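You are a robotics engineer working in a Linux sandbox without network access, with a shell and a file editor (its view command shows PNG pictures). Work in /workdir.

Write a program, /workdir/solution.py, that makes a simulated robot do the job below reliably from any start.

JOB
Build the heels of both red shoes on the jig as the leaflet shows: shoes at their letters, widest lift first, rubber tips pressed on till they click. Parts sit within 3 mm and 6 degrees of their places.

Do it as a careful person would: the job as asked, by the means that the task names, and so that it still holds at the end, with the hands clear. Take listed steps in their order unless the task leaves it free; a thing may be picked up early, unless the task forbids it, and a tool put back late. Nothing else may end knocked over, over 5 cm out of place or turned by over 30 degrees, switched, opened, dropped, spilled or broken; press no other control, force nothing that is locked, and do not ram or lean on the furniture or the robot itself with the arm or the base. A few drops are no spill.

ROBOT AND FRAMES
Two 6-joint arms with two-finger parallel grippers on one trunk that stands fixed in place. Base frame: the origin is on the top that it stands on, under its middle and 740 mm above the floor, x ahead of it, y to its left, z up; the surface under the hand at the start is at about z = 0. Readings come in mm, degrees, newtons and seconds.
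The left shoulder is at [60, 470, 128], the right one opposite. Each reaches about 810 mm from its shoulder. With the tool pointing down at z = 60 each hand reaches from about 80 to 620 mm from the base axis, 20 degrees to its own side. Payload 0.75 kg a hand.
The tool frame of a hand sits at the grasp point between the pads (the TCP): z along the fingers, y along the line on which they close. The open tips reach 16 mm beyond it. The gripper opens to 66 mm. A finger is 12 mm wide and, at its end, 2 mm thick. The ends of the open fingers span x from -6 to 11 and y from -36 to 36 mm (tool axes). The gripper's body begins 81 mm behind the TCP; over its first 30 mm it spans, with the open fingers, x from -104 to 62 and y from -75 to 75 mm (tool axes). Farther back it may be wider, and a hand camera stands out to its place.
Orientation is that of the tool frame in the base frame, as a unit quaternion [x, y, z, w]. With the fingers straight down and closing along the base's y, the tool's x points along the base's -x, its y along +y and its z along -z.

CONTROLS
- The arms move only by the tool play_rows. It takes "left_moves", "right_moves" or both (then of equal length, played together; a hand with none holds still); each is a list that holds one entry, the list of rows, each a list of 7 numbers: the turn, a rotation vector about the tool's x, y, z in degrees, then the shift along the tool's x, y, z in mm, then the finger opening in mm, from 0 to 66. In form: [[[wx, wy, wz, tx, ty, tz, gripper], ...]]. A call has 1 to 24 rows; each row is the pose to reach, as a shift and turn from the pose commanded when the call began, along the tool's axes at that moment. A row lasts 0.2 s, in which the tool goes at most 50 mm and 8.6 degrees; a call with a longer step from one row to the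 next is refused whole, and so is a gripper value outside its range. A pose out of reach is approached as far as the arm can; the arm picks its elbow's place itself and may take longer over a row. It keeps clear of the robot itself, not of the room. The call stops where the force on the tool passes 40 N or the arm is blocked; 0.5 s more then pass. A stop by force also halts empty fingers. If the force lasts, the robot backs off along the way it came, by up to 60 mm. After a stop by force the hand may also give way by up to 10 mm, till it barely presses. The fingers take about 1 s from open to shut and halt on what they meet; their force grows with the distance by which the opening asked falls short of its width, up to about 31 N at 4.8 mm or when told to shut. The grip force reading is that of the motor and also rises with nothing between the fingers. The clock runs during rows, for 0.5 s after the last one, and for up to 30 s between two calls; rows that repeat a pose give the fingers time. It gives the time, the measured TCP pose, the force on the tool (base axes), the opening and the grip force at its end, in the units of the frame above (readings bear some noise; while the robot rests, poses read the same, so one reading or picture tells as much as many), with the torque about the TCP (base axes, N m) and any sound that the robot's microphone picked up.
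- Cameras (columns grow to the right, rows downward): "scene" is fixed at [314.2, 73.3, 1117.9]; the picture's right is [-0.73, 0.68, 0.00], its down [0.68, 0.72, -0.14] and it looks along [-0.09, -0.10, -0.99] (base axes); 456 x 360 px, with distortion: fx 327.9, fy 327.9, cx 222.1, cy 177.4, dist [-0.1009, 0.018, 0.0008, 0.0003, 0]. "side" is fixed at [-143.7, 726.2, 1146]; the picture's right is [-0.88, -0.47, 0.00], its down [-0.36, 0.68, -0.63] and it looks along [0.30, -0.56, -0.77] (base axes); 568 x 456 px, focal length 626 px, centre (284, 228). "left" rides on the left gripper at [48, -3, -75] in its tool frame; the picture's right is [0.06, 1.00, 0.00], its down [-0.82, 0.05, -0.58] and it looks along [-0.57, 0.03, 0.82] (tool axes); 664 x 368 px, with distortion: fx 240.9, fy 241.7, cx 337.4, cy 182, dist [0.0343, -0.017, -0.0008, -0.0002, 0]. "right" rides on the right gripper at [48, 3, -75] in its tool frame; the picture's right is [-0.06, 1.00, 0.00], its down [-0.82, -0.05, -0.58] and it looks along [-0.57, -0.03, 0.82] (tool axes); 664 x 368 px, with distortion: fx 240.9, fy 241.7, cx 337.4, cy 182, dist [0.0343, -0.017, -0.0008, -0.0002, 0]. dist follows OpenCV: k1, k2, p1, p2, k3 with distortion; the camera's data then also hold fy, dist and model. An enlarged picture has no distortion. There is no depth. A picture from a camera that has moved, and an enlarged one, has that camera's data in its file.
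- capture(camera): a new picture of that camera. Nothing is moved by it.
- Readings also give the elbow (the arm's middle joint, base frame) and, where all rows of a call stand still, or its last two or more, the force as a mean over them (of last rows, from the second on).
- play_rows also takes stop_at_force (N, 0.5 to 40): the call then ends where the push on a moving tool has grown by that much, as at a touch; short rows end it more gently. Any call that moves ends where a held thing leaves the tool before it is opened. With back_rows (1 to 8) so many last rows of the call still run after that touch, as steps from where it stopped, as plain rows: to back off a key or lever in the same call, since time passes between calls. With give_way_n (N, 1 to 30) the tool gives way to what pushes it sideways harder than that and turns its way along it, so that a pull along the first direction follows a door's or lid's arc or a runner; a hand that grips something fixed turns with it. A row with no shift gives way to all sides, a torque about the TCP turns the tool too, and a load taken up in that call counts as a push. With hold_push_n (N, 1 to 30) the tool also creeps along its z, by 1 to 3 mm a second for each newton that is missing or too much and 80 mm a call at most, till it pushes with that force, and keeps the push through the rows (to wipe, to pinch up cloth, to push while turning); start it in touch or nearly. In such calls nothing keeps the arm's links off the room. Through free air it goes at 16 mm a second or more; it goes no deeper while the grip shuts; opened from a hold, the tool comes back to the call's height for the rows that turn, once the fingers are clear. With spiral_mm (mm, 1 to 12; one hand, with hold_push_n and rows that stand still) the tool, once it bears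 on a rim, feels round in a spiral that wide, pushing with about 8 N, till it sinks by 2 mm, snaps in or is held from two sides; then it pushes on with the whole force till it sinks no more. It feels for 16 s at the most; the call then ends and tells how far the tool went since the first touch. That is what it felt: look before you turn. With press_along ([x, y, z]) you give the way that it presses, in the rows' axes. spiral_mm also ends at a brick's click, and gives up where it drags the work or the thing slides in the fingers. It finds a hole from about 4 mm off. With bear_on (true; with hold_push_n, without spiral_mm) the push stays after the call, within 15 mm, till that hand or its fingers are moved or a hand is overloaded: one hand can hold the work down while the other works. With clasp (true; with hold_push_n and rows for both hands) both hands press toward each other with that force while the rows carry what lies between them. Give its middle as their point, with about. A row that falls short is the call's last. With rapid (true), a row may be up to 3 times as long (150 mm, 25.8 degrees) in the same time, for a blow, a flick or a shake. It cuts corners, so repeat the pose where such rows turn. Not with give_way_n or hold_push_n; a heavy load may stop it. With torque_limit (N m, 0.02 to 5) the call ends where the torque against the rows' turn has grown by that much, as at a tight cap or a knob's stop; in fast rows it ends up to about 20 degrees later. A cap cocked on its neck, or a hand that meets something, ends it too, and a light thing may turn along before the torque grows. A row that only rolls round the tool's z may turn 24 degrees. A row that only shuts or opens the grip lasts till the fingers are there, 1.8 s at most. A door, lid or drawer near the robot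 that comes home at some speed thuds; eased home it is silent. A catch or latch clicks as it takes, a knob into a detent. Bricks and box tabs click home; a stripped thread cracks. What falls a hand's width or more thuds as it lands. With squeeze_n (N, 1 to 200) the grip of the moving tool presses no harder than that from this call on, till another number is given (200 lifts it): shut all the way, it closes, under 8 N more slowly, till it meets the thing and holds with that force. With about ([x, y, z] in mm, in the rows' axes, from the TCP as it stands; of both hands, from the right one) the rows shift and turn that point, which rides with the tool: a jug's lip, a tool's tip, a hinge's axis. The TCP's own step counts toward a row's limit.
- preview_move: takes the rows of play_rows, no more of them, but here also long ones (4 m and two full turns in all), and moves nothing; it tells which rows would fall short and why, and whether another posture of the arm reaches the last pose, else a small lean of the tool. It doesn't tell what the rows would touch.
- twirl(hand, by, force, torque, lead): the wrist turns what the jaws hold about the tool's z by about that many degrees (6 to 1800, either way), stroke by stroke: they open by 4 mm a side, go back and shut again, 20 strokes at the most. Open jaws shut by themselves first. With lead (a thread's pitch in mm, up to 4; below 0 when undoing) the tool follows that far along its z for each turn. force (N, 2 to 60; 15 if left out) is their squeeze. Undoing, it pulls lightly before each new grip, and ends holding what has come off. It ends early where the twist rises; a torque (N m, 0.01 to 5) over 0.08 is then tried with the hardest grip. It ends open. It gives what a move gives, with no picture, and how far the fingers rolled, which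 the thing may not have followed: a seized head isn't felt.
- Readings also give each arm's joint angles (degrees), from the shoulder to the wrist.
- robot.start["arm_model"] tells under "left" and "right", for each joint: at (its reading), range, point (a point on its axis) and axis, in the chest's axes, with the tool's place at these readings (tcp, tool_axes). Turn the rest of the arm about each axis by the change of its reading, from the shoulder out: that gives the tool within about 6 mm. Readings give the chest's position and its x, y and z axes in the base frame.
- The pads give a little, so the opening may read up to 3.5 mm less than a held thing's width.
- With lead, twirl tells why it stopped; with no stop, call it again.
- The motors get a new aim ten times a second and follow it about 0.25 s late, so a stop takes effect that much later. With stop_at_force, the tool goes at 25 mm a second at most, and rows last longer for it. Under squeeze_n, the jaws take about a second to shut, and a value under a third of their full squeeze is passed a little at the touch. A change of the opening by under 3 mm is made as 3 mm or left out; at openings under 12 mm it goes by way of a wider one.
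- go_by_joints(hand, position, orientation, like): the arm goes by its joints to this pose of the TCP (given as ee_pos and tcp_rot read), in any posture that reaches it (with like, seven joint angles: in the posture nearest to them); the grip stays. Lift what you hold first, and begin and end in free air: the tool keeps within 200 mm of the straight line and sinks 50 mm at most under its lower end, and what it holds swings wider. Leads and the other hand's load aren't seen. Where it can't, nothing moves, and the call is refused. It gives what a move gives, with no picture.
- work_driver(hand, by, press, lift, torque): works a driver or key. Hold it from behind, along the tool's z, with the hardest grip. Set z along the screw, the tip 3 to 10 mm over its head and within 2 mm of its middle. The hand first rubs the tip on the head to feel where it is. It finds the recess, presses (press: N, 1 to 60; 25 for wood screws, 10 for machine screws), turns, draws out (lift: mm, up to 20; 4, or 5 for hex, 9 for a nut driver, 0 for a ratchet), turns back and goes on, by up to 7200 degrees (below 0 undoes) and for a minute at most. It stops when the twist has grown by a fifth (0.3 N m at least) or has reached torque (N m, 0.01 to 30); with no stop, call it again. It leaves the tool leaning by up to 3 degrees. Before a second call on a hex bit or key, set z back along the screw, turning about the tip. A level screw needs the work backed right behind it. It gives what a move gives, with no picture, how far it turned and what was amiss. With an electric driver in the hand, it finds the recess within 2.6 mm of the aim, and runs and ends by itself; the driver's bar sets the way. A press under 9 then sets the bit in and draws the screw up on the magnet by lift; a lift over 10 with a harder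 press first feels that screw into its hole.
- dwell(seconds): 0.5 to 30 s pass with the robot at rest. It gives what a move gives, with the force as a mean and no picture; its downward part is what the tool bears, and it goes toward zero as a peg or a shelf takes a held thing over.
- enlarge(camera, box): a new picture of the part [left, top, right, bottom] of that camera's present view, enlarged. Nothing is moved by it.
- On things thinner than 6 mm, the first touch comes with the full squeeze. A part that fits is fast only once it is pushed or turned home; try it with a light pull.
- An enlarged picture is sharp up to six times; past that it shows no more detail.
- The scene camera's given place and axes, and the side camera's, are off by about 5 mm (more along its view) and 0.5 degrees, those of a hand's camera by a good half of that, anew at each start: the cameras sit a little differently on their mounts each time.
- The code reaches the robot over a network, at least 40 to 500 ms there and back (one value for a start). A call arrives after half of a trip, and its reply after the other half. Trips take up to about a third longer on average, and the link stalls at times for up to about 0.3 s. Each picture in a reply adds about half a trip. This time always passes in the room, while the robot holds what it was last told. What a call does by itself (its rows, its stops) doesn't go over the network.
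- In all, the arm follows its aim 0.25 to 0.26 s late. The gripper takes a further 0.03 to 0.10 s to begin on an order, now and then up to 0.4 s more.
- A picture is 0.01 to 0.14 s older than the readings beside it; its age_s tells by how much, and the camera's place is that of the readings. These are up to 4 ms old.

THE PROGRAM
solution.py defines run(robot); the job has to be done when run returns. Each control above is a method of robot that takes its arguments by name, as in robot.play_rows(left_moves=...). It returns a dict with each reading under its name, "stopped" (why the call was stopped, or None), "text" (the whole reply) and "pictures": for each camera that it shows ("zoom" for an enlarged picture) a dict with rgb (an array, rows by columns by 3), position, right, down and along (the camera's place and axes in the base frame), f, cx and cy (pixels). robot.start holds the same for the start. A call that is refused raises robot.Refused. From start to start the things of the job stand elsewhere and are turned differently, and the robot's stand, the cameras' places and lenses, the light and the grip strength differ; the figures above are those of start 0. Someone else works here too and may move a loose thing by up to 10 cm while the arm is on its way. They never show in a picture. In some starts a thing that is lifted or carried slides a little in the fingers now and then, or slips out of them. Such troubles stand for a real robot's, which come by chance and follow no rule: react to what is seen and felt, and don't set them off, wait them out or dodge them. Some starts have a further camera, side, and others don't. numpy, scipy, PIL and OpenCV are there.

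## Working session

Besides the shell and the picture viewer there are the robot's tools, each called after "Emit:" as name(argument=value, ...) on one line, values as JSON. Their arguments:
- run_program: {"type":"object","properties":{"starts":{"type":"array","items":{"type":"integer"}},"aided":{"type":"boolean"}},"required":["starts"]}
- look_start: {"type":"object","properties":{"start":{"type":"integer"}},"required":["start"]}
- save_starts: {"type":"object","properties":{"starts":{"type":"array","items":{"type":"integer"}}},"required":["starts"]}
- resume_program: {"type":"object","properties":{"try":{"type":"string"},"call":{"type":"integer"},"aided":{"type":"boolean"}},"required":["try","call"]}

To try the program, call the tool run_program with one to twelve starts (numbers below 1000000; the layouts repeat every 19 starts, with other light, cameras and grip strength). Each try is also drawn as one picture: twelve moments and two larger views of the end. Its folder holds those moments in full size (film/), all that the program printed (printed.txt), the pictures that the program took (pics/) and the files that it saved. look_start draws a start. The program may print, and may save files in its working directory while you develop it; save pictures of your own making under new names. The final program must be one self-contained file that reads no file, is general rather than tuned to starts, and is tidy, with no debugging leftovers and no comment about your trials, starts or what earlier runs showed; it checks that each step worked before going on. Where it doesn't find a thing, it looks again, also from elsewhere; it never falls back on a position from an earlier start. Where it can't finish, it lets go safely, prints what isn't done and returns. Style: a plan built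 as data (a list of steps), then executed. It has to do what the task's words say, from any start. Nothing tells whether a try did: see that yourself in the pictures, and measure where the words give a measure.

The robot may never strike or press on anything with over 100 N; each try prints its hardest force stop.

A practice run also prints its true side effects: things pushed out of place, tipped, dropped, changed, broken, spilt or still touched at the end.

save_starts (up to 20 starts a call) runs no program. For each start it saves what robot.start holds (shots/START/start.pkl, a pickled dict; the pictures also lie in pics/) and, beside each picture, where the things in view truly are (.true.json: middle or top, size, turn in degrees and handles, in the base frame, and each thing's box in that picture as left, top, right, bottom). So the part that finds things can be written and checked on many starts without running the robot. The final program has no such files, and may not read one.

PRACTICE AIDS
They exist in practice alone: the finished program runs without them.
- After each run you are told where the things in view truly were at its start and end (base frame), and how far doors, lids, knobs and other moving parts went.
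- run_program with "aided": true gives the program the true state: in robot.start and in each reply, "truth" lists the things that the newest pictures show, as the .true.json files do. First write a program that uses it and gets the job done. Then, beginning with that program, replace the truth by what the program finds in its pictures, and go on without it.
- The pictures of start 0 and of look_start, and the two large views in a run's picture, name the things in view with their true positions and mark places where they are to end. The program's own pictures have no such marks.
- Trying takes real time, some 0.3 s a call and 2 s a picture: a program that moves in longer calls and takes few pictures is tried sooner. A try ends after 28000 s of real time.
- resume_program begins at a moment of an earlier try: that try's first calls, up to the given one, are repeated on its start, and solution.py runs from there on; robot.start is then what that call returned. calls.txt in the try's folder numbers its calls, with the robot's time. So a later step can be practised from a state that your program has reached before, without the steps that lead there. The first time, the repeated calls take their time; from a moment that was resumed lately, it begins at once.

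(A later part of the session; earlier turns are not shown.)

```bash
cd /workdir && cat src/d_vision.py
```

```text
# ---------------------------------------------------------------- seeing

Fit = namedtuple("Fit", "pose information pull support count surprise colour")


def sample(image, places):
    places = places.astype(np.float32)
    return cv2.remap(image, places[..., 0], places[..., 1], cv2.INTER_LINEAR, borderMode=cv2.BORDER_REPLICATE)


class Picture:
    """A hand camera's picture, with the part that the fingers hide masked out."""

    BINS = 8

    def __init__(self, data, camera, fingers, opening):
        self.camera = camera
        self.rgb = cv2.GaussianBlur(data["rgb"].astype(np.float32), (0, 0), 0.7)
        self.focal = np.array([data["f"], data.get("fy", data["f"])])
        self.centre = np.array([data["cx"], data["cy"]]) - 0.5
        self.distortion = data.get("dist", np.zeros(5))
        self.height, self.width = self.rgb.shape[:2]
        self.whole = np.pad(np.ones((self.height - 8, self.width - 8), np.uint8), 4)
        self.free = self.whole.copy()
        to_camera = inv(camera.pose) @ fingers.pose
        for sign, border in ((-1, -2000), (1, 2000)):
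            outer, *tip, inner = self.project(placed(to_camera, finger_lines(sign, opening)))
            shoulder = tip[0] + (outer - tip[0]) * 1.8
            foot = tip[-1] + (inner - tip[-1]) * 4
            corners = np.int32([(border, shoulder[1] - 40), shoulder, *tip, foot, (border, foot[1])])
            cv2.fillPoly(self.free, [corners], 0)
        self.free = cv2.erode(self.free, np.ones((9, 9), np.uint8))
        self.likeness = {}

    def project(self, points):
        """Pixels of points given in the camera's axes."""
        depth = np.maximum(points[..., 2], 1e-3)
        x, y = points[..., 0] / depth, points[..., 1] / depth
        k1, k2, p1, p2, k3 = self.distortion
        r2 = np.minimum(x * x + y * y, 3.0)
        gain = 1 + r2 * (k1 + r2 * (k2 + r2 * k3))
        return np.stack([x * gain + 2 * p1 * x * y + p2 * (r2 + 2 * x * x),
                         y * gain + 2 * p2 * x * y + p1 * (r2 + 2 * y * y)], axis=-1) * self.focal + self.centre

    def cells(self, pixels):
        """Rows and columns of pixels; those outside fall on the masked border."""
        return (np.clip(pixels[..., 1] + 0.5, 0, self.height - 1).astype(int),
                np.clip(pixels[..., 0] + 0.5, 0, self.width - 1).astype(int))

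    @cached_property
    def gradient(self):
        """The gradient of the channel that changes most, relative to the brightness."""
        level = self.rgb.mean(axis=2, keepdims=True) + 40
        dx, dy = (cv2.Sobel(self.rgb, -1, *order, scale=1 / 8) / level for order in ((1, 0), (0, 1)))
        channel = (dx * dx + dy * dy).argmax(axis=2)[..., None]
        return tuple(np.take_along_axis(part, channel, 2)[..., 0] for part in (dx, dy))

    @cached_property
    def faint(self):
        """The weakest gradient that stands out from the grain."""
        return max(0.012, 2.2 * np.median(np.hypot(*self.gradient)[self.free > 0]))

    @cached_property
    def edge_distance(self):
        """For each direction, how far each pixel is from an edge that runs that way."""
        dx, dy = self.gradient
        scale = 100 / self.faint
        edges = cv2.Canny(*(np.int16(np.clip(part * scale, -9000, 9000)) for part in (dx, dy)), 110, 220, L2gradient=True)
        direction = np.arctan2(dy, dx) / np.pi * self.BINS
        return np.array([cv2.distanceTransform(
            np.uint8(~((edges > 0) & (abs((direction - k + self.BINS / 2) % self.BINS - self.BINS / 2) < 0.9))),
            cv2.DIST_L2, 3) for k in range(self.BINS)])

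    def colour(self, name):
        """How much each pixel is like the named colour, from 0 to 1."""
        if name not in self.likeness:
            logs = np.log(cv2.GaussianBlur(self.rgb, (0, 0), 1.2) + 8)
            warm, yellow, level = COLOURS[name]
            leeway = 0.075 + 0.17 * np.hypot(warm, yellow)
            miss = (((logs[..., 0] - logs[..., 1] - warm) ** 2 + (logs[..., 1] - logs[..., 2] - yellow) ** 2) / leeway ** 2
                    + ((logs.max(axis=2) - np.log(level + 8)) / 0.5) ** 2)
            self.likeness[name] = 1 / (1 + (miss / 3.5) ** 2)
        return self.likeness[name]

    def edges(self, shape, frames, chosen=slice(None)):
        """The shape's edge samples: places before the camera, pixels, normals and whether they face it."""
        points, along = placed(frames, shape.points[chosen]), turned(frames, shape.along[chosen])
        eye = -np.einsum("...ji,...j->...i", frames[..., :3, :3], frames[..., :3, 3])
        sight = eye[..., None, :] - shape.points[chosen]
        sight /= (sight * sight).sum(axis=-1, keepdims=True) ** 0.5
        one, other = ((sight * faces[chosen]).sum(axis=-1) for faces in (shape.face, shape.other_face))
        crease = (one > 0) & (other * shape.wall[chosen] * self.focal[0] > 2.2 * points[..., 2])
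        facing = np.where(shape.painted[chosen], one > 0.2, (one * other < 0) | crease)
        run = along[..., :2] * points[..., 2:] - points[..., :2] * along[..., 2:]
        return points, self.project(points), unit(run[..., ::-1] * [-1, 1]), facing & (points[..., 2] > 20)

    def nearest_edges(self, pixels, normals, painted, reach):
        """How far along each normal the best edge lies, and how strong it is."""
        steps = np.arange(-np.ceil(reach) - 1, np.ceil(reach) + 1.1, 0.5)
        line = pixels[:, None] + steps[:, None] * normals[:, None]
        aside = (normals[:, ::-1] * [1, -1])[:, None]
        profile = sum(sample(self.rgb, line + k * aside) for k in (-1, 0, 1)) / 3
        slope = profile[:, 2:] - profile[:, :-2]
        strength = np.where(painted[:, None], np.maximum(slope.mean(axis=2), 0), np.sqrt((slope ** 2).mean(axis=2)))
        before, here, after = strength[:, :-2], strength[:, 1:-1], strength[:, 2:]
        contrast = here / (profile[:, 2:-2].mean(axis=2) + 40) * ((here >= before) & (here > after))
        best = (np.sqrt(contrast) * np.exp(-0.5 * (steps[2:-2] / (0.7 * reach)) ** 2)).argmax(axis=1)
        before, here, after, contrast = (part[np.arange(len(best)), best] for part in (before, here, after, contrast))
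        return steps[2:-2][best] + np.clip(0.25 * (before - after) / (before + after - 2 * here - 1e-9), -.3, .3), contrast

    def leverage(self, points, normals):
        """How the edges move along their normals with a twist in the camera's axes."""
        slope = np.c_[normals, -(normals * points[:, :2]).sum(axis=1) / points[:, 2]] * self.focal[0] / points[:, 2:]
        return np.c_[np.cross(points, slope) * DEG, slope]

    def colour_score(self, shape, frames):
        total = 0
        for name, points, facing, weight in shape.patches:
            seen = placed(frames, points)
            cells = self.cells(self.project(seen))
            shown = self.free[cells] * ((turned(frames, facing) * seen).sum(axis=-1) < 0)
            total = total + weight * ((self.colour(name)[cells] - 0.4) * shown).sum(axis=-1)
        return total

    def score(self, shape, frames, slack, mask):
        """How well the shape matches at each of these poses, give or take slack pixels."""
        chosen = slice(None, None, 1 + len(shape.points) // (130 if slack > 3 else 260))
        _, pixels, normals, facing = self.edges(shape, frames, chosen)
        cells = self.cells(pixels)
        direction = np.rint(np.arctan2(normals[..., 1], normals[..., 0]) / np.pi * self.BINS).astype(int) % self.BINS
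        match = np.maximum(1 - self.edge_distance[(direction, *cells)] / (2 * slack), 0)
        edges = ((match - 0.25) * facing * mask[cells]).sum(axis=-1) / (facing.sum(axis=-1) + 1)
        return edges + 0.6 * self.colour_score(shape, frames)


def hidden(points, eye, solids):
    """Which points lie in or behind one of these convex solids, seen from the eye."""
    result = np.zeros(len(points), bool)
    for planes in solids:
        outside = points @ planes[:, :3].T + planes[:, 3]
        gap = outside.max(axis=1, keepdims=True)
        margin = np.clip(gap - 1, -1.5, 1.5)
        start, end = eye @ planes[:, :3].T + planes[:, 3] - margin, outside - margin
        crossing = start / (start - end + 1e-9)
        enter = np.where(start > end, crossing, 0).max(axis=1)
        leave = np.where(start < end, crossing, 1).min(axis=1)
        result |= (enter < leave) | (gap[:, 0] < -1.5)
    return result


class Sighting:
    """The attempt to see one thing in one picture."""

    def __init__(self, picture, thing, others, mask=None):
        self.picture, self.thing, self.shape = picture, thing, thing.shape
        self.mask = picture.free if mask is None else mask
        self.blockers = [(inv(other.pose) @ picture.camera.pose, other.shape.solids)
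                         for other in others if other is not thing and other.found]
        self.expected, jacobian = self.relation()
        self.cov = jacobian @ thing.belief.cov @ jacobian.T + 1e-6 * np.eye(6)

    def relation(self):
        return self.thing.seen_from(self.picture.camera)

    def visible(self, frame):
        points, pixels, _, facing = self.picture.edges(self.shape, frame)
        shown = np.flatnonzero(facing & (self.mask[self.picture.cells(pixels)] > 0))
        for to_other, solids in [(inv(frame), self.shape.solids)] + self.blockers:
            shown = shown[~hidden(placed(to_other, points[shown]), to_other[:3, 3], solids)]
        return shown

    def doubt(self, shown):
        """By how many pixels these edges may lie off their expected places, and their leverage."""
        points, _, normals, _ = self.picture.edges(self.shape, self.expected, shown)
        leverage = self.picture.leverage(points, normals)
        return np.sqrt(np.percentile((leverage @ self.cov * leverage).sum(axis=1), 85)), leverage

    def search(self, random, doubt, leverage):
        """The best matching pose among those that the belief allows, by a narrowing random search."""
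        stiffness, prior = leverage.T @ leverage / len(leverage), inv(self.cov)
        slack = np.clip(doubt / 3, 2, 12)
        twists = random.multivariate_normal(np.zeros(6), 1.5 * self.cov, int(np.clip(60 * doubt ** 1.3, 400, 6000)))
        for _ in range(4 + int(2 * np.log2(slack))):
            scores = (self.picture.score(self.shape, exp(twists) @ self.expected, slack, self.mask)
                      - 0.004 * (twists @ prior * twists).sum(axis=1))
            best = twists[np.argsort(-scores)[:30]]
            step = inv(prior + stiffness * (2.5 / slack) ** 2)
            twists = np.r_[best, np.repeat(best, 12, axis=0) + random.multivariate_normal(np.zeros(6), step, 360)]
            slack = max(1.5, slack * 0.72)
        return exp(best[0]) @ self.expected

    def fit(self, frame, reach):
        """Draws the shape's edges onto those of the picture, from this pose on."""
        picture, prior = self.picture, inv(self.cov)
        for round_ in range(7):
            if round_ in (0, 3):
                shown = self.visible(frame)
            if len(shown) < 6:
                return None
            points, pixels, normals, _ = picture.edges(self.shape, frame, shown)
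            scale = picture.focal[0] / points[:, 2]
            offsets, contrast = picture.nearest_edges(pixels, normals, self.shape.painted[shown], reach)
            variance = 0.3 ** 2 + (0.15 * scale) ** 2 + (0.6 * picture.faint / (contrast + 1e-6)) ** 2
            share = np.minimum(self.shape.length[shown] * scale / 10, 1) * (contrast > 0.7 * picture.faint)
            leverage, step = picture.leverage(points, normals), np.zeros(6)
            strayed = log(frame @ inv(self.expected))
            for _ in range(3):
                left = offsets - leverage @ step
                weights = share / variance / (1 + left ** 2 / (2 * variance + (reach - 1.5) ** 2 / 4))
                information = leverage.T @ (leverage * weights[:, None])
                step = np.linalg.solve(information + prior, leverage.T @ (weights * offsets) - prior @ strayed)
            frame, reach = exp(step) @ frame, max(1.5, reach * 0.7)
        left, strayed = offsets - leverage @ step, strayed + step
        agree = (abs(left) < 0.7 + 0.25 * scale) & (contrast > picture.faint)
        return Fit(frame, information, leverage.T @ (weights * left), agree.mean(), len(shown),
                   strayed @ prior @ strayed, picture.colour_score(self.shape, frame))

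    def attempt(self, random, wanted):
        """The thing's fit, or None if too little of it is in view to judge."""
        shown = self.visible(self.expected)
        if len(shown) < 12:
            return None
        doubt, leverage = self.doubt(shown)
        if doubt > 2.5 and not wanted and len(shown) < 45:
            return None
        fit = self.fit(self.expected, np.clip(2.5 * doubt, 2, 6)) if doubt < 4 else None
        if doubt > 1.5 and not (fit and fit.support > 0.8):
            other = self.fit(self.search(random, doubt, leverage), 3)
            fit = max(filter(None, (fit, other)), key=merit, default=None)
        return fit

    def accept(self, fit):
        noise = np.diag(np.square(spread(0.04, 0.04, 0.1, 0.1)))
        damping = inv(np.eye(6) + fit.information @ noise)
        self.thing.belief.absorb(self.relation, fit.pose, damping @ fit.information, damping @ fit.pull)
        self.thing.found = True


def merit(fit):
    return fit.support * fit.count / (fit.count + 10) + 0.3 * fit.colour - 0.003 * fit.surprise


def credible(fit):
    return fit is not None and fit.support > 0.5 + 2 / fit.count and fit.surprise < 45
```

```bash
cd /workdir && cat src/e_arm.py
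```

```text
# ---------------------------------------------------------------- the arms

JOINTS = [0, 1, 3, 4, 5, 6]
OPEN = 66.0
BIAS = np.array([2.0, 2.0, 2.0, 3.0, 3.0, 3.0])
FLEX = np.array([0.15, 0.25, 0.3, 0.25, 0.3, 0.25])
# Each joint comes up to a precise pose from this side, so that its friction is the same every time.
RUN_UP = np.array([0.8, -2.2, -1.5, 1.0, 1.3, 1.5])
BEARING = np.array([False, True, True, False, False, False])
SAG = np.array([0, -0.27, -0.07, 0, 0, 0])


class Arm:
    """One arm: its readings, the pose last commanded, and the frames that truly ride on it."""

    def __init__(self, robot, side, belief):
        self.robot, self.side, self.belief = robot, side, belief
        start, model = robot.start, robot.start["arm_model"][side]
        chest = compose(np.transpose(start["chest axes"]), start["chest position"])
        axes, points = unit(np.array(model["axis"])[JOINTS]), np.array(model["point"])[JOINTS]
        self.screws = np.c_[axes, DEG * np.cross(points, axes)] @ adjoint(chest).T
        self.home = chest @ compose(Rotation.from_matrix(np.transpose(model["tool_axes"])).as_matrix(), model["tcp"])
        self.home_angles = np.array(model["at"])[JOINTS]
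        self.limits = np.array(model["range"])[JOINTS].T + [[2], [-2]]
        self.limits[0, 2] += 5
        self.stand = belief.add(Frame(np.eye(4)), spread(0.15, 0.1, 2, 2))
        self.bias, self.flex = belief.add(Offsets(), BIAS), belief.add(Offsets(), FLEX)
        self.angles = self.home_angles
        self.note(start)
        self.lens = inv(self.reading) @ self.camera_reading(start["pictures"][side])
        self.camera = belief.add(Frame(self.lens, self), spread(0.4, 0.4, 2.5, 2.5))
        self.fingers = belief.add(Thing(f"{side} fingers", finger_shape(OPEN), self), spread(0.3, 0.3, 0.6, 0.6))
        self.aim, self.grip, self.load = self.reading, OPEN, None
        self.lag, self.slack = np.zeros(6), np.zeros(6)

    def forward(self, angles):
        """The tool's pose at these joint angles, and its Jacobian."""
        frame, columns = np.eye(4), []
        for screw, link in zip(self.screws, exp(self.screws * (angles - self.home_angles)[:, None])):
            columns.append(adjoint(frame) @ screw)
            frame = frame @ link
        return frame @ self.home, np.transpose(columns)

    def inverse(self, goal, angles):
        """The joint angles that come closest to the goal, the tool's place counting before its lean."""
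        for _ in range(40):
            frame, jacobian = self.forward(angles)
            jacobian, miss = adjoint(inv(frame)) @ jacobian, log(inv(frame) @ goal)
            step = np.linalg.solve(jacobian.T @ jacobian + 0.02 * np.eye(6), jacobian.T @ miss)
            free = (angles + step > self.limits[0]) & (angles + step < self.limits[1])
            if not free.all():
                step[~free] = (np.clip(angles + step, *self.limits) - angles)[~free]
                step[free] = np.linalg.lstsq(jacobian[:, free], miss - jacobian[:, ~free] @ step[~free], rcond=None)[0]
            angles = np.clip(angles + step / max(1, abs(step).max() / 15), *self.limits)
            if abs(step).max() < 0.003:
                break
        return angles

    def state(self):
        stand, jacobian = self.stand.state()
        frame, columns = self.forward(self.angles + self.bias.value + self.flex.value)
        jacobian[:, self.bias.at] = jacobian[:, self.flex.at] = adjoint(stand) @ columns
        return stand @ frame @ self.remainder, jacobian

    @property
    def pose(self):
        return self.state()[0]

    @staticmethod
    def camera_reading(data):
        axes = np.transpose([data["right"], data["down"], data["along"]])
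        return compose(Rotation.from_matrix(axes).as_matrix(), data["position"])

    def set_reading(self, reading):
        angles = self.inverse(reading, self.angles)
        keep = np.exp(-0.5 * (norm(angles - self.angles) / 35) ** 2)
        self.flex.value = self.flex.value * keep
        self.belief.loosen(self.flex, FLEX * np.sqrt(1.003 - keep ** 2), keep)
        self.reading, self.angles = reading, angles
        self.remainder = inv(self.forward(angles)[0]) @ reading

    def note(self, reply):
        read = {key.removeprefix(self.side + "_"): value for key, value in reply.items()}
        self.set_reading(compose(Rotation.from_quat(read["tcp_rot"]).as_matrix(), read["ee_pos"]))
        self.width, self.force, self.reply = read["width"], np.array(read["contact_force"]), reply

    def photograph(self):
        data = self.robot.capture(camera=self.side)["pictures"][self.side]
        self.set_reading(self.camera_reading(data) @ inv(self.lens))
        return Picture(data, self.camera, self.fingers, self.width)

    def angles_for(self, goal):
        """The joint readings at which the tool truly stands at the goal."""
        offsets = self.bias.value + self.flex.value
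        return self.inverse(inv(self.stand.pose) @ goal, self.angles + offsets) - offsets

    def aim_at(self, angles):
        return self.forward(np.clip(angles + self.lag, *self.limits))[0]

    def play(self, aims, grip=None, **options):
        """Commands these poses in turn; tells whether the arm went through them unstopped."""
        self.grip = self.grip if grip is None else float(np.clip(grip, 0, OPEN))
        for first in range(0, len(aims), 24):
            steps = [inv(self.aim) @ aim for aim in aims[first:first + 24]]
            rows = [[*turn_of(step).tolist(), *step[:3, 3].tolist(), self.grip] for step in steps]
            self.note(self.robot.play_rows(**{f"{self.side}_moves": [rows]}, **options))
            if self.reply["stopped"]:
                self.aim = self.reading
                return False
            self.aim = self.aim @ steps[-1]
        return True

    def route(self, aims, pace):
        return [step for start, end in zip([self.aim] + aims, aims) for step in between(start, end, pace)]

    def move(self, *goals, pace=36.0, **options):
        """Takes the tool through these true poses on straight ways."""
        return self.play(self.route([self.aim_at(self.angles_for(goal)) for goal in goals], pace), **options)

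    def run_up(self, goal):
        """The joint offsets from which to come down on the goal with no joint turning back."""
        rising = self.angles_for(raised(goal, 10)) - self.angles_for(goal)
        return np.where((rising * RUN_UP < -0.1 * abs(RUN_UP)) & ~BEARING, -RUN_UP, RUN_UP)

    def approach(self, goal, via=(), pace=36.0):
        """Brings the tool to the goal from above, with its joints' friction taken up."""
        angles, run_up = self.angles_for(goal), self.run_up(goal)
        aims = self.route([self.aim_at(self.angles_for(way)) for way in via] + [self.aim_at(angles + run_up)], pace)
        done = self.play(aims + [self.aim_at(angles + run_up * part) for part in (1, 0.7, 0.45, 0.25, 0.1, 0, 0)])
        if done:
            self.lag = self.trail()
        return done

    def trail(self):
        """How far the joints are behind their command."""
        return np.clip(self.inverse(self.aim, self.angles) - self.angles, -12, 12)

    def gauge_friction(self):
        """Measures how much command each joint swallows when it turns back."""
        here = self.pose
        self.approach(here)
        self.play(between(self.aim, self.aim_at(self.angles + 1.5 * self.run_up(here)), 15))
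        self.slack = np.minimum(abs(self.trail() - self.lag), abs(RUN_UP))

    def lower(self, goal, extra=0.0):
        """Goes on down to the goal and by extra beyond it; gives how far the tool stays above the goal."""
        end = raised(self.aim_at(self.angles_for(goal)), -extra)
        self.play(between(self.aim, end, 5) + [end])
        return self.pose[2, 3] - goal[2, 3]

    def rise(self, height, weight=0.0, pace=14.0):
        """Goes straight up, making up for the joints' friction and for a load of this weight."""
        here = self.pose
        angles = self.angles_for(raised(here, height))
        way = np.sign(self.angles_for(raised(here, 10)) - self.angles_for(here))
        turning = (way * self.run_up(here) > 0) & (abs(angles - self.angles) > 0.7)
        extra = np.where(turning, way * self.slack, 0) + weight * SAG
        first = self.aim_at(self.angles + extra)
        return self.play([first] + between(first, self.aim_at(angles + extra), pace))

    def set_grip(self, opening, rows=1):
        self.play([self.aim] * rows, grip=opening)
```

```bash
cd /workdir && cat src/f_job.py dbg.py mk.py ed.py tr.sh v.py
```

```text
# ---------------------------------------------------------------- the job

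TRAVEL_HEIGHT = 200.0
PART_GRASP = hand_pose(10.0, 0, 17.8)
PRESS_POINT = hand_pose(6.0, 0, LAYER + 17)


def shoe_grasp(side):
    return hand_pose(58.0, -3.6 * SIDES[side], 2.0, lean=12)


def offset(frame, goal):
    """How far a pose is from its goal: across, in height, and in degrees."""
    shift = goal[:3, 3] - frame[:3, 3]
    return norm(shift[:2]), shift[2], norm(turn_of(inv(frame) @ goal))


class Job:
    def __init__(self, robot):
        self.belief, self.random = Belief(), np.random.default_rng(1)
        self.arms = {side: Arm(robot, side, self.belief) for side in SIDES}
        self.things = []
        self.jig = self.new_thing("jig", jig_shape())
        self.boards = {side: self.new_thing(f"{side} board", board_shape(side)) for side in SIDES}
        self.shoes = {side: self.new_thing(f"{side} shoe", shoe_shape(side)) for side in SIDES}
        self.parts = {(side, name): self.new_thing(f"{side} {name}", part_shape(name), False)
                      for side in SIDES for name in PARTS}

    def new_thing(self, name, shape, landmark=True):
        self.things.append(self.belief.add(Thing(name, shape, landmark=landmark), np.ones(6)))
        return self.things[-1]

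    # ------------------------------------------------------------ looking

    def look(self, arm, *wanted):
        """Takes a picture and updates all that shows in it; gives the things that were seen."""
        self.picture = picture = arm.photograph()
        if arm.width > OPEN - 1 and not arm.load:
            self.see(Sighting(picture, arm.fingers, self.things, picture.whole), True)
        return [thing for thing in self.things if (thing in wanted or thing.found and thing.landmark)
                and self.see(Sighting(picture, thing, self.things), thing in wanted)]

    def see(self, sighting, wanted):
        fit = sighting.attempt(self.random, wanted)
        good = credible(fit) and (wanted or fit.support > 0.6 + 3 / fit.count)
        if good:
            sighting.accept(fit)
        return good

    def hunt(self, side, part):
        """Searches the last picture for a part that may lie anywhere on this side of the table."""
        picture, shape = self.picture, part.shape
        to_camera = inv(picture.camera.pose)
        part.found = False
        spots = np.mgrid[120:560:6, -80:560:6, 12:13].reshape(3, -1).T * [1, SIDES[side], 1]
        for other in self.parts.values():
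            if other.found and other.pose[2, 3] < 40:
                spots = spots[norm(spots[:, :2] - other.pose[:2, 3], axis=1) > 25]
        frames = np.tile(np.eye(4), (len(spots), 1, 1))
        frames[:, :3, 3] = spots
        likely = picture.colour_score(shape, to_camera @ frames)
        frames = frames[np.argsort(-likely)[:min(900, np.count_nonzero(likely > 0.03))]]
        if not len(frames):
            return False
        frames = np.concatenate([frames @ pose(yaw=yaw) for yaw in range(0, 360, 24)])
        frames = frames[np.argsort(-picture.score(shape, to_camera @ frames, 3.5, picture.free))]
        trials = []
        while len(frames) and len(trials) < 6:
            seed = frames[0]
            frames = frames[(norm(frames[:, :3, 3] - seed[:3, 3], axis=1) > 14) | (frames[:, :3, 0] @ seed[:3, 0] < 0.6)]
            part.suppose(seed, spread(1.5, 10, 4, 6))
            trials.append((Sighting(picture, part, self.things).attempt(self.random, True), seed))
        trials = [trial for trial in trials if credible(trial[0]) and trial[0].count > 30 and trial[0].colour > 0]
        if trials:
            fit, seed = max(trials, key=lambda trial: merit(trial[0]))
            part.suppose(seed, spread(1.5, 10, 4, 6))
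            Sighting(picture, part, self.things).accept(fit)
        return part.found

    def travel(self, arm, goal, precise=False, pace=36.0):
        """Goes to the goal, by way of the travel height if it is not close by."""
        here, via = arm.pose, []
        if offset(here, goal)[0] > 30:
            via = [raised(end, TRAVEL_HEIGHT - end[2, 3]) for end in (here, goal) if end[2, 3] < TRAVEL_HEIGHT - 40]
        done = arm.approach(goal, via, pace) if precise else arm.move(*via, goal, pace=pace)
        if not done:
            raise Setback(f"the {arm.side} arm was stopped on its way: {arm.reply['stopped']}")

    def park(self, side):
        self.travel(self.arms[side], hand_pose(290, 330 * SIDES[side], 240))

    # ------------------------------------------------------------ finding the things

    def survey(self, side):
        arm, sign, board, shoe = self.arms[side], SIDES[side], self.boards[side], self.shoes[side]
        for x, y in ((235, 50), (260, 110), (220, 0), (280, 70)):
            self.travel(arm, hand_pose(x, sign * y, 225, lean=5))
            if not self.jig.found:
                self.jig.suppose(pose(330, 20), np.array([0.1, 0.1, 4, 25, 55, 0.5]))
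            if self.jig in self.look(arm, self.jig):
                break
        else:
            raise Setback("the jig was not found")
        for x, y in ((245, 280), (280, 340), (300, 230), (220, 220)):
            self.travel(arm, hand_pose(x, sign * y, 235))
            if not board.found:
                board.suppose(self.jig.pose @ pose(20, sign * 290), np.array([0.1, 0.1, 7, 25, 45, 0.5]))
            if board in self.look(arm, board):
                break
        else:
            raise Setback(f"the {side} board was not found")
        x, y, z = SEAT_ON_BOARD
        self.travel(arm, levelled(board.pose) @ hand_pose(x + 5, sign * (y + 25), 225))
        shoe.suppose(board.pose @ pose(x, sign * y, z), spread(3, 5, 12, 4))
        self.look(arm, shoe)
        self.travel(arm, levelled(board.pose) @ hand_pose(-75, sign * 55, 190))
        self.look(arm, board)
        for name in PARTS:
            self.hunt(side, self.parts[side, name])
        arm.gauge_friction()

    # ------------------------------------------------------------ handling

    def line_up(self, arm, goal, wanted, across=0.8, turn=1.5, pace=36.0):
        """Brings the tool to goal(), looking and correcting till it is there."""
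        for attempt in range(6):
            self.travel(arm, goal(), precise=True, pace=pace)
            seen = self.look(arm, *wanted)
            for thing in wanted:
                if thing not in seen:
                    raise Setback(f"the {thing.name} is not where it was")
            miss = offset(arm.pose, goal())
            if miss[0] < across + 0.1 * attempt and abs(miss[1]) < 4 and miss[2] < turn + 0.2 * attempt:
                return
        raise Setback(f"the {arm.side} hand does not come to its place")

    def pick(self, arm, thing, grasp, clearance, level):
        def goal():
            return (levelled(thing.pose) if level else thing.pose) @ grasp @ inv(arm.fingers.value)

        arm.grip = OPEN
        self.travel(arm, raised(goal(), clearance + 35), precise=True)
        self.belief.loosen(thing, spread(1, 2, 3, 3))
        if thing not in self.look(arm, thing):
            raise Setback(f"the {thing.name} is not where it was")
        self.line_up(arm, lambda: raised(goal(), clearance), [thing], across=1.5, turn=2.5)
        arm.lower(goal())
        self.look(arm, thing)
        arm.set_grip(0)
        if arm.width < 30:
            raise Setback(f"the {arm.side} fingers missed the {thing.name}")
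        thing.hand_to(arm)
        arm.load = thing
        self.belief.loosen(thing, spread(2, 2, 1.5, 1))

    def release(self, arm, parent):
        thing, arm.load = arm.load, None
        thing.hand_to(parent)
        arm.set_grip(OPEN)
        self.belief.loosen(thing, spread(1.5, 1.5, 1, 2))

    def mount_shoe(self, side):
        arm, shoe = self.arms[side], self.shoes[side]
        x, y, z = SEAT_ON_JIG
        place = pose(x, SIDES[side] * y, z)
        self.pick(arm, shoe, shoe_grasp(side), 32, False)
        arm.rise(70, weight=3.3)
        self.belief.loosen(self.boards[side], spread(0, 1.5, 4, 0))
        self.belief.loosen(arm.flex, FLEX)
        self.belief.loosen(shoe, spread(3, 1, 1, 1))
        if arm.width < 30:
            shoe.hand_to(None)
            arm.load = None
            arm.set_grip(OPEN)
            self.travel(arm, levelled(shoe.pose) @ hand_pose(0, 0, 70))
            shoe.suppose(raised(shoe.pose, -65), spread(7, 10, 15, 12))
            self.look(arm, shoe)
            return self.mount_shoe(side)
        self.look(arm, shoe)

        def goal(height):
            return raised(self.jig.pose @ place, height) @ inv(shoe.value)

        self.travel(arm, goal(55), precise=True, pace=20)
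        self.belief.loosen(shoe, spread(1, 0.5, 0.5, 0.5))
        self.look(arm, shoe)
        self.line_up(arm, lambda: goal(31), [shoe], pace=20)
        short = arm.lower(goal(0), extra=12)
        self.belief.loosen(shoe, spread(2, 1, 1, 1))
        self.look(arm, shoe)
        self.release(arm, self.jig)
        arm.rise(60)
        self.look(arm, shoe)

    def add_part(self, side, name):
        arm, shoe, part = self.arms[side], self.shoes[side], self.parts[side, name]
        layer = list(PARTS).index(name)
        self.pick(arm, part, PART_GRASP, 15, True)
        arm.rise(35)
        if part not in self.look(arm, part):
            raise Setback(f"the {part.name} is not in the fingers")

        def goal(height):
            return shoe.pose @ pose(z=height) @ inv(part.value)

        self.travel(arm, goal(PIN_HEIGHT + 14), precise=True)
        self.belief.loosen(part, spread(0.5, 0.5, 0.5, 0.2))
        self.look(arm, shoe, part)
        self.line_up(arm, lambda: goal(PIN_HEIGHT + 5), [part])
        short = arm.lower(goal(layer * LAYER), extra=6)
        self.look(arm, shoe, part)
        self.release(arm, shoe)
        self.belief.loosen(shoe, spread(0.3, 0.5, 0.3, 0.2))
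        arm.rise(60 - layer * LAYER)
        self.look(arm, shoe, part)

    def press_tip(self, side):
        arm, shoe, tip = self.arms[side], self.shoes[side], self.parts[side, TIP]
        arm.set_grip(0)

        def goal():
            return shoe.pose @ pose(z=tip.value[2, 3]) @ PRESS_POINT @ inv(arm.fingers.value)

        self.line_up(arm, lambda: raised(goal(), 8), [])
        arm.lower(goal(), extra=6)
        arm.play([arm.aim] * 20, hold_push_n=28)
        arm.move(raised(goal(), 50))
        arm.set_grip(OPEN)
        self.belief.loosen(tip, spread(1.5, 1.5, 1, 2))
        self.look(arm, shoe, tip)


Step = namedtuple("Step", "text action side name", defaults=[None])

PLAN = ([Step(f"clear the {side} hand", Job.park, side) for side in SIDES]
        + [Step(f"find the things on the {side}", Job.survey, side) for side in SIDES]
        + [Step(f"set the {side} shoe on the jig", Job.mount_shoe, side) for side in SIDES]
        + [Step(f"put the {name} on the {side} shoe", Job.add_part, side, name) for name in PARTS for side in SIDES]
        + [Step(f"press the {side} tip home", Job.press_tip, side) for side in SIDES]
        + [Step(f"clear the {side} hand", Job.park, side) for side in SIDES])


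def run(robot):
    job = Job(robot)
    for step in PLAN:
        for side, arm in job.arms.items():
            if side != step.side and abs(arm.pose[1, 3]) < 250:
                job.park(side)
        try:
            step.action(job, step.side, *filter(None, [step.name]))
        except Setback as setback:
            print("not done:", step.text, "-", setback)
            return
# ================= development appendix
import pickle as _pk, time as _time, traceback as _tb
np.set_printoptions(precision=1, suppress=True, linewidth=200)
_D = dict(log=[], n=-1, img=None, job=None, out=None, t0=_time.process_time(), draw=True, stop=None, dir='.')
def _say(*a):
    print(*a, file=_D['out'], flush=True)
def _p(T):
    return '%s ypr%s' % (T[:3, 3], Rotation.from_matrix(T[:3, :3]).as_euler('ZYX', degrees=True))
class _Rec:
    def __init__(s, r):
        s._r = r; s.start = r.start; s.Refused = r.Refused
    def __getattr__(s, k):
        def f(**kw):
            r = getattr(s._r, k)(**kw); _D['log'].append((k, kw, r)); return r
        return f
def _flush():
    if _D['img'] is not None and _D['draw']: cv2.imwrite(_D['dir'] + '/v%03d.jpg' % _D['n'], _D['img'][:, :, ::-1], [1, 88])
    _D['img'] = None
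def _wrap(cls, name):
    def deco(g):
        f = getattr(cls, name); setattr(cls, name, lambda *a, **k: g(f, *a, **k))
    return deco
@_wrap(Arm, 'photograph')
def _(f, s):
    _flush(); p = f(s); _D['n'] += 1; p.n = _D['n']
    raw = _D['log'][-1][2]['pictures'][s.side]['rgb']
    im = cv2.resize(raw, None, fx=2, fy=2, interpolation=cv2.INTER_CUBIC)
    for c in cv2.findContours(cv2.resize(p.free, None, fx=2, fy=2), cv2.RETR_LIST, cv2.CHAIN_APPROX_SIMPLE)[0]: cv2.polylines(im, [c], True, (90, 90, 255), 1)
    _D['img'] = im; _say('PIC', _D['n'], s.side, 'call', len(_D['log']), 'tool', _p(s.pose @ pose(pitch=180)), 'cpu %.0f' % (_time.process_time() - _D['t0'])); return p
def _draw(s, fit, ok):
    shown = s.visible(fit.pose)
    if not len(shown): return
    pts, px, nn, _ = s.picture.edges(s.shape, fit.pose, shown); off, con = s.picture.nearest_edges(px, nn, s.shape.painted[shown], 1.5)
    good = (abs(off) < .7 + .25 * 241 / pts[:, 2]) & (con > s.picture.faint)
    if ok: _D.setdefault('res', []).append((s.thing.name, s.picture.n, fit.pose, shown, off, con))
    for u, g in zip(px, good): cv2.circle(_D['img'], tuple(np.int32((u * 2 + .5) * 16)), 18, ((0, 255, 255) if g else (255, 0, 255)) if ok else (255, 255, 0), -1, cv2.LINE_AA, 4)
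@_wrap(Sighting, 'attempt')
def _(f, s, rnd, wanted):
    fit = f(s, rnd, wanted); s.wanted = wanted
    if fit is None:
        if wanted: _say('   ', s.thing.name, 'no fit')
    elif not credible(fit):
        _say('    -', s.thing.name, 'n%d sup%.2f sur%.0f col%.2f' % (fit.count, fit.support, fit.surprise, fit.colour))
        if s.thing.found or s.thing.name[-4:] in ('shoe', 'oard', 'jig'): _draw(s, fit, False)
    return fit
@_wrap(Sighting, 'accept')
def _(f, s, fit):
    old = s.thing.value; f(s, fit); _draw(s, fit, True); t = s.thing
    if getattr(s, 'wanted', True) and 'fingers' not in t.name or fit.surprise > 15 or fit.support < .7:
        v = t.value if not isinstance(t.parent, Arm) else pose(pitch=180) @ t.value
        _say('    +', t.name, 'n%d sup%.2f sur%.0f col%.2f' % (fit.count, fit.support, fit.surprise, fit.colour), 'in', getattr(t.parent, 'name', 'hand' if t.parent else 'room'), _p(v), 'sd', np.sqrt(np.diag(t.belief.cov)[t.at]))
@_wrap(Arm, 'play')
def _(f, s, aims, grip=None, **o):
    r = f(s, aims, grip, **o); y = s.reply
    _say('  play', s.side, len(aims), o or '', 't%.0f' % y['clock'], _p(s.pose @ pose(pitch=180)), 'trail', s.reading[:3, 3] - s.aim[:3, 3], 'F', s.force, 'w', s.width, y['stopped'] or '', *[f'{k}={v}' for k, v in y.items() if 'sound' in k or 'hear' in k]); return r
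def _tell(name):
    @_wrap(Job, name)
    def _(f, s, *a, **k):
        r = f(s, *a, **k); _say(' ==', name, r); return r
_tell('hunt')
@_wrap(Arm, 'lower')
def _(f, s, goal, *a, **k):
    r = f(s, goal, *a, **k); _say(' == lower %.1f' % r, 'miss', (s.pose - goal)[:3, 3]); return r
@_wrap(Job, '__init__')
def _(f, s, r):
    f(s, r); _D['job'] = s
def _step(st):
    def g(*a):
        _say('STEP', st.text, 'call', len(_D['log'])); r = st.action(*a)
        if _D['stop'] and _D['stop'] in st.text: raise KeyboardInterrupt
        return r
    return st._replace(action=g)
PLAN = [_step(s) for s in PLAN]
_run = run
def run(robot):
    _D['out'] = open(_D['dir'] + '/trace.txt', 'w')
    try: _run(_Rec(robot))
    except KeyboardInterrupt: pass
    except Exception: _say(_tb.format_exc()); print(_tb.format_exc()[-600:])
    _flush()
    for a in _D['job'].arms.values(): _say(a.side, 'bias', a.bias.value, 'mount', log(inv(a.lens) @ a.camera.value), 'fingers', log(a.fingers.value), 'stand', log(a.stand.value), 'lag', a.lag, 'slack', a.slack)
    if _D['dir'] == '.': _pk.dump(dict(start=robot.start, log=_D['log'], res=_D.get('res')), open('rec.pkl', 'wb'))
import glob,sys
s=''.join(open(f).read() for f in sorted(glob.glob('/workdir/src/*.py'))).rstrip('\n')+'\n'
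open('/workdir/main.py','w').write(s)
if len(sys.argv)>1 and sys.argv[1]=='final': open('/workdir/solution.py','w').write(s)
elif len(sys.argv)>1: open('/workdir/solution.py','w').write(s+'\n\n'+open('/workdir/dbg.py').read()+'\n'+' '.join(sys.argv[2:])+'\n')
import glob
def sub(a,b,n=1):
    hits=[(f,open(f).read()) for f in sorted(glob.glob('/workdir/src/*.py'))+['/workdir/dbg.py']]
    hits=[(f,s) for f,s in hits if a in s]
    assert sum(s.count(a) for f,s in hits)==n,(a[:80],[(f,s.count(a)) for f,s in hits])
    for f,s in hits: open(f,'w').write(s.replace(a,b))
def swap(start,end,b):
    "replace from start marker up to (not including) end marker"
    hits=[(f,open(f).read()) for f in sorted(glob.glob('/workdir/src/*.py'))]
    hits=[(f,s) for f,s in hits if start in s]; assert len(hits)==1 and hits[0][1].count(start)==1,start
    f,s=hits[0]; i=s.index(start); j=s.index(end,i+len(start)) if end else len(s); open(f,'w').write(s[:i]+b+s[j:])
#!/bin/bash
# tr.sh RUN from-pattern [nlines]
f=$(ls /workdir/runs/$1*/trace.txt); sed -n "/$2/,\$p" $f | head -${3:-80} | sed 's/  */ /g; s/\[ /[/g; s/ \]/]/g' | cut -c1-190
import sys,glob,cv2
from view import sheet
# v.py RUN cols width n n n...
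d=sys.argv[1] if '/' in sys.argv[1] else glob.glob(f'/workdir/runs/{sys.argv[1]}*')[0]
f=lambda n:glob.glob(d+'/**/v%03d.jpg'%n,recursive=True)[0]
N=[int(a) for a in sys.argv[4:]]
sheet([cv2.imread(f(n))[:,:,::-1] for n in N],'/workdir/tmp/a.png',int(sys.argv[2]),int(sys.argv[3]),N)
```

```bash
cd /workdir && ls runs runs/010* | head -60; cat view.py lay.py mont.py; ls shots/0 shots/0/*
```

```text
runs:
002_start2
003_start0
004_start0
005_start0
006_start0
007_start0
008_start0
009_start0
010_start0

runs/010_start0:
calls.txt
film
film.png
pics
printed.txt
rec.pkl
solution.py
trace.txt
v000.jpg
v001.jpg
v002.jpg
v003.jpg
v004.jpg
v005.jpg
v006.jpg
v007.jpg
v008.jpg
v009.jpg
v010.jpg
v011.jpg
v012.jpg
v013.jpg
v014.jpg
v015.jpg
v016.jpg
v017.jpg
v018.jpg
v019.jpg
v020.jpg
v021.jpg
v022.jpg
v023.jpg
v024.jpg
v025.jpg
v026.jpg
v027.jpg
v028.jpg
v029.jpg
v030.jpg
v031.jpg
v032.jpg
v033.jpg
v034.jpg
v035.jpg
v036.jpg
v037.jpg
v038.jpg
v039.jpg
import pickle,cv2,numpy as np,sys,glob
def getlog(run): return pickle.load(open(glob.glob(f'/workdir/runs/{run}*/**/log.pkl',recursive=True)[0],'rb'))
def sheet(ims,out,cols=3,w=664,labels=None):
    h=max(int(round(i.shape[0]*w/i.shape[1])) for i in ims); T=[]
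    for k,i in enumerate(ims):
        t=np.zeros((h,w,3),np.uint8); r=cv2.resize(i,(w,int(round(i.shape[0]*w/i.shape[1]))),interpolation=cv2.INTER_AREA if w<i.shape[1] else cv2.INTER_CUBIC); t[:r.shape[0]]=r
        cv2.putText(t,str(k if labels is None else labels[k]),(4,h-8),0,0.6,(255,255,0),2); T.append(t)
    while len(T)%cols: T.append(np.zeros_like(T[0]))
    cv2.imwrite(out,np.vstack([np.hstack(T[k:k+cols]) for k in range(0,len(T),cols)])[:,:,::-1])
import json,glob
def truth(i):
    d={}
    for f in sorted(glob.glob(f'shots/{i}/pics/*.true.json')):
        for t in json.load(open(f))['things']:
            d[(t['name'],tuple(t['centre']))]=t
    return list(d.values())
if __name__=='__main__':
  for i in range(19):
    print('---',i)
    T=sorted(truth(i),key=lambda t:(t['name'],t['centre'][1]))
    print(' | '.join(f"{t['name'].replace(' heel','').replace(' lift','').replace('red ','')} {int(t['centre'][0])},{int(t['centre'][1])} y{int(t['yaw'])}"+('' if 'lift' in t['name'] and i else f" s{[int(v) for v in t['size']]}" if i==0 else '') for t in T))
import pickle,cv2,numpy as np,sys
def load(i): return pickle.load(open(f'shots/{i}/start.pkl','rb'))
if __name__=='__main__':
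    for i in range(19):
        s=load(i); print(i,s['left_ee_pos'],s['right_ee_pos'],[(c,p['rgb'].shape,round(p['f']),np.round(p['position']).tolist()) for c,p in s['pictures'].items() if c in('scene','side')], s['pictures']['left']['rgb'].shape, s['pictures']['left']['f'], s['chest position'])
    s=load(0)
    for c in s['pictures']:
        cv2.imwrite(f'tmp/s0_{c}.png',cv2.resize(s['pictures'][c]['rgb'][:,:,::-1],None,fx=2.5,fy=2.5,interpolation=cv2.INTER_CUBIC))
shots/0/start.pkl

shots/0:
pics
start.pkl

shots/0/pics:
000_left.json
000_left.png
000_left.true.json
000_right.json
000_right.png
000_right.true.json
000_scene.json
000_scene.png
000_scene.true.json
000_side.json
000_side.png
000_side.true.json
```

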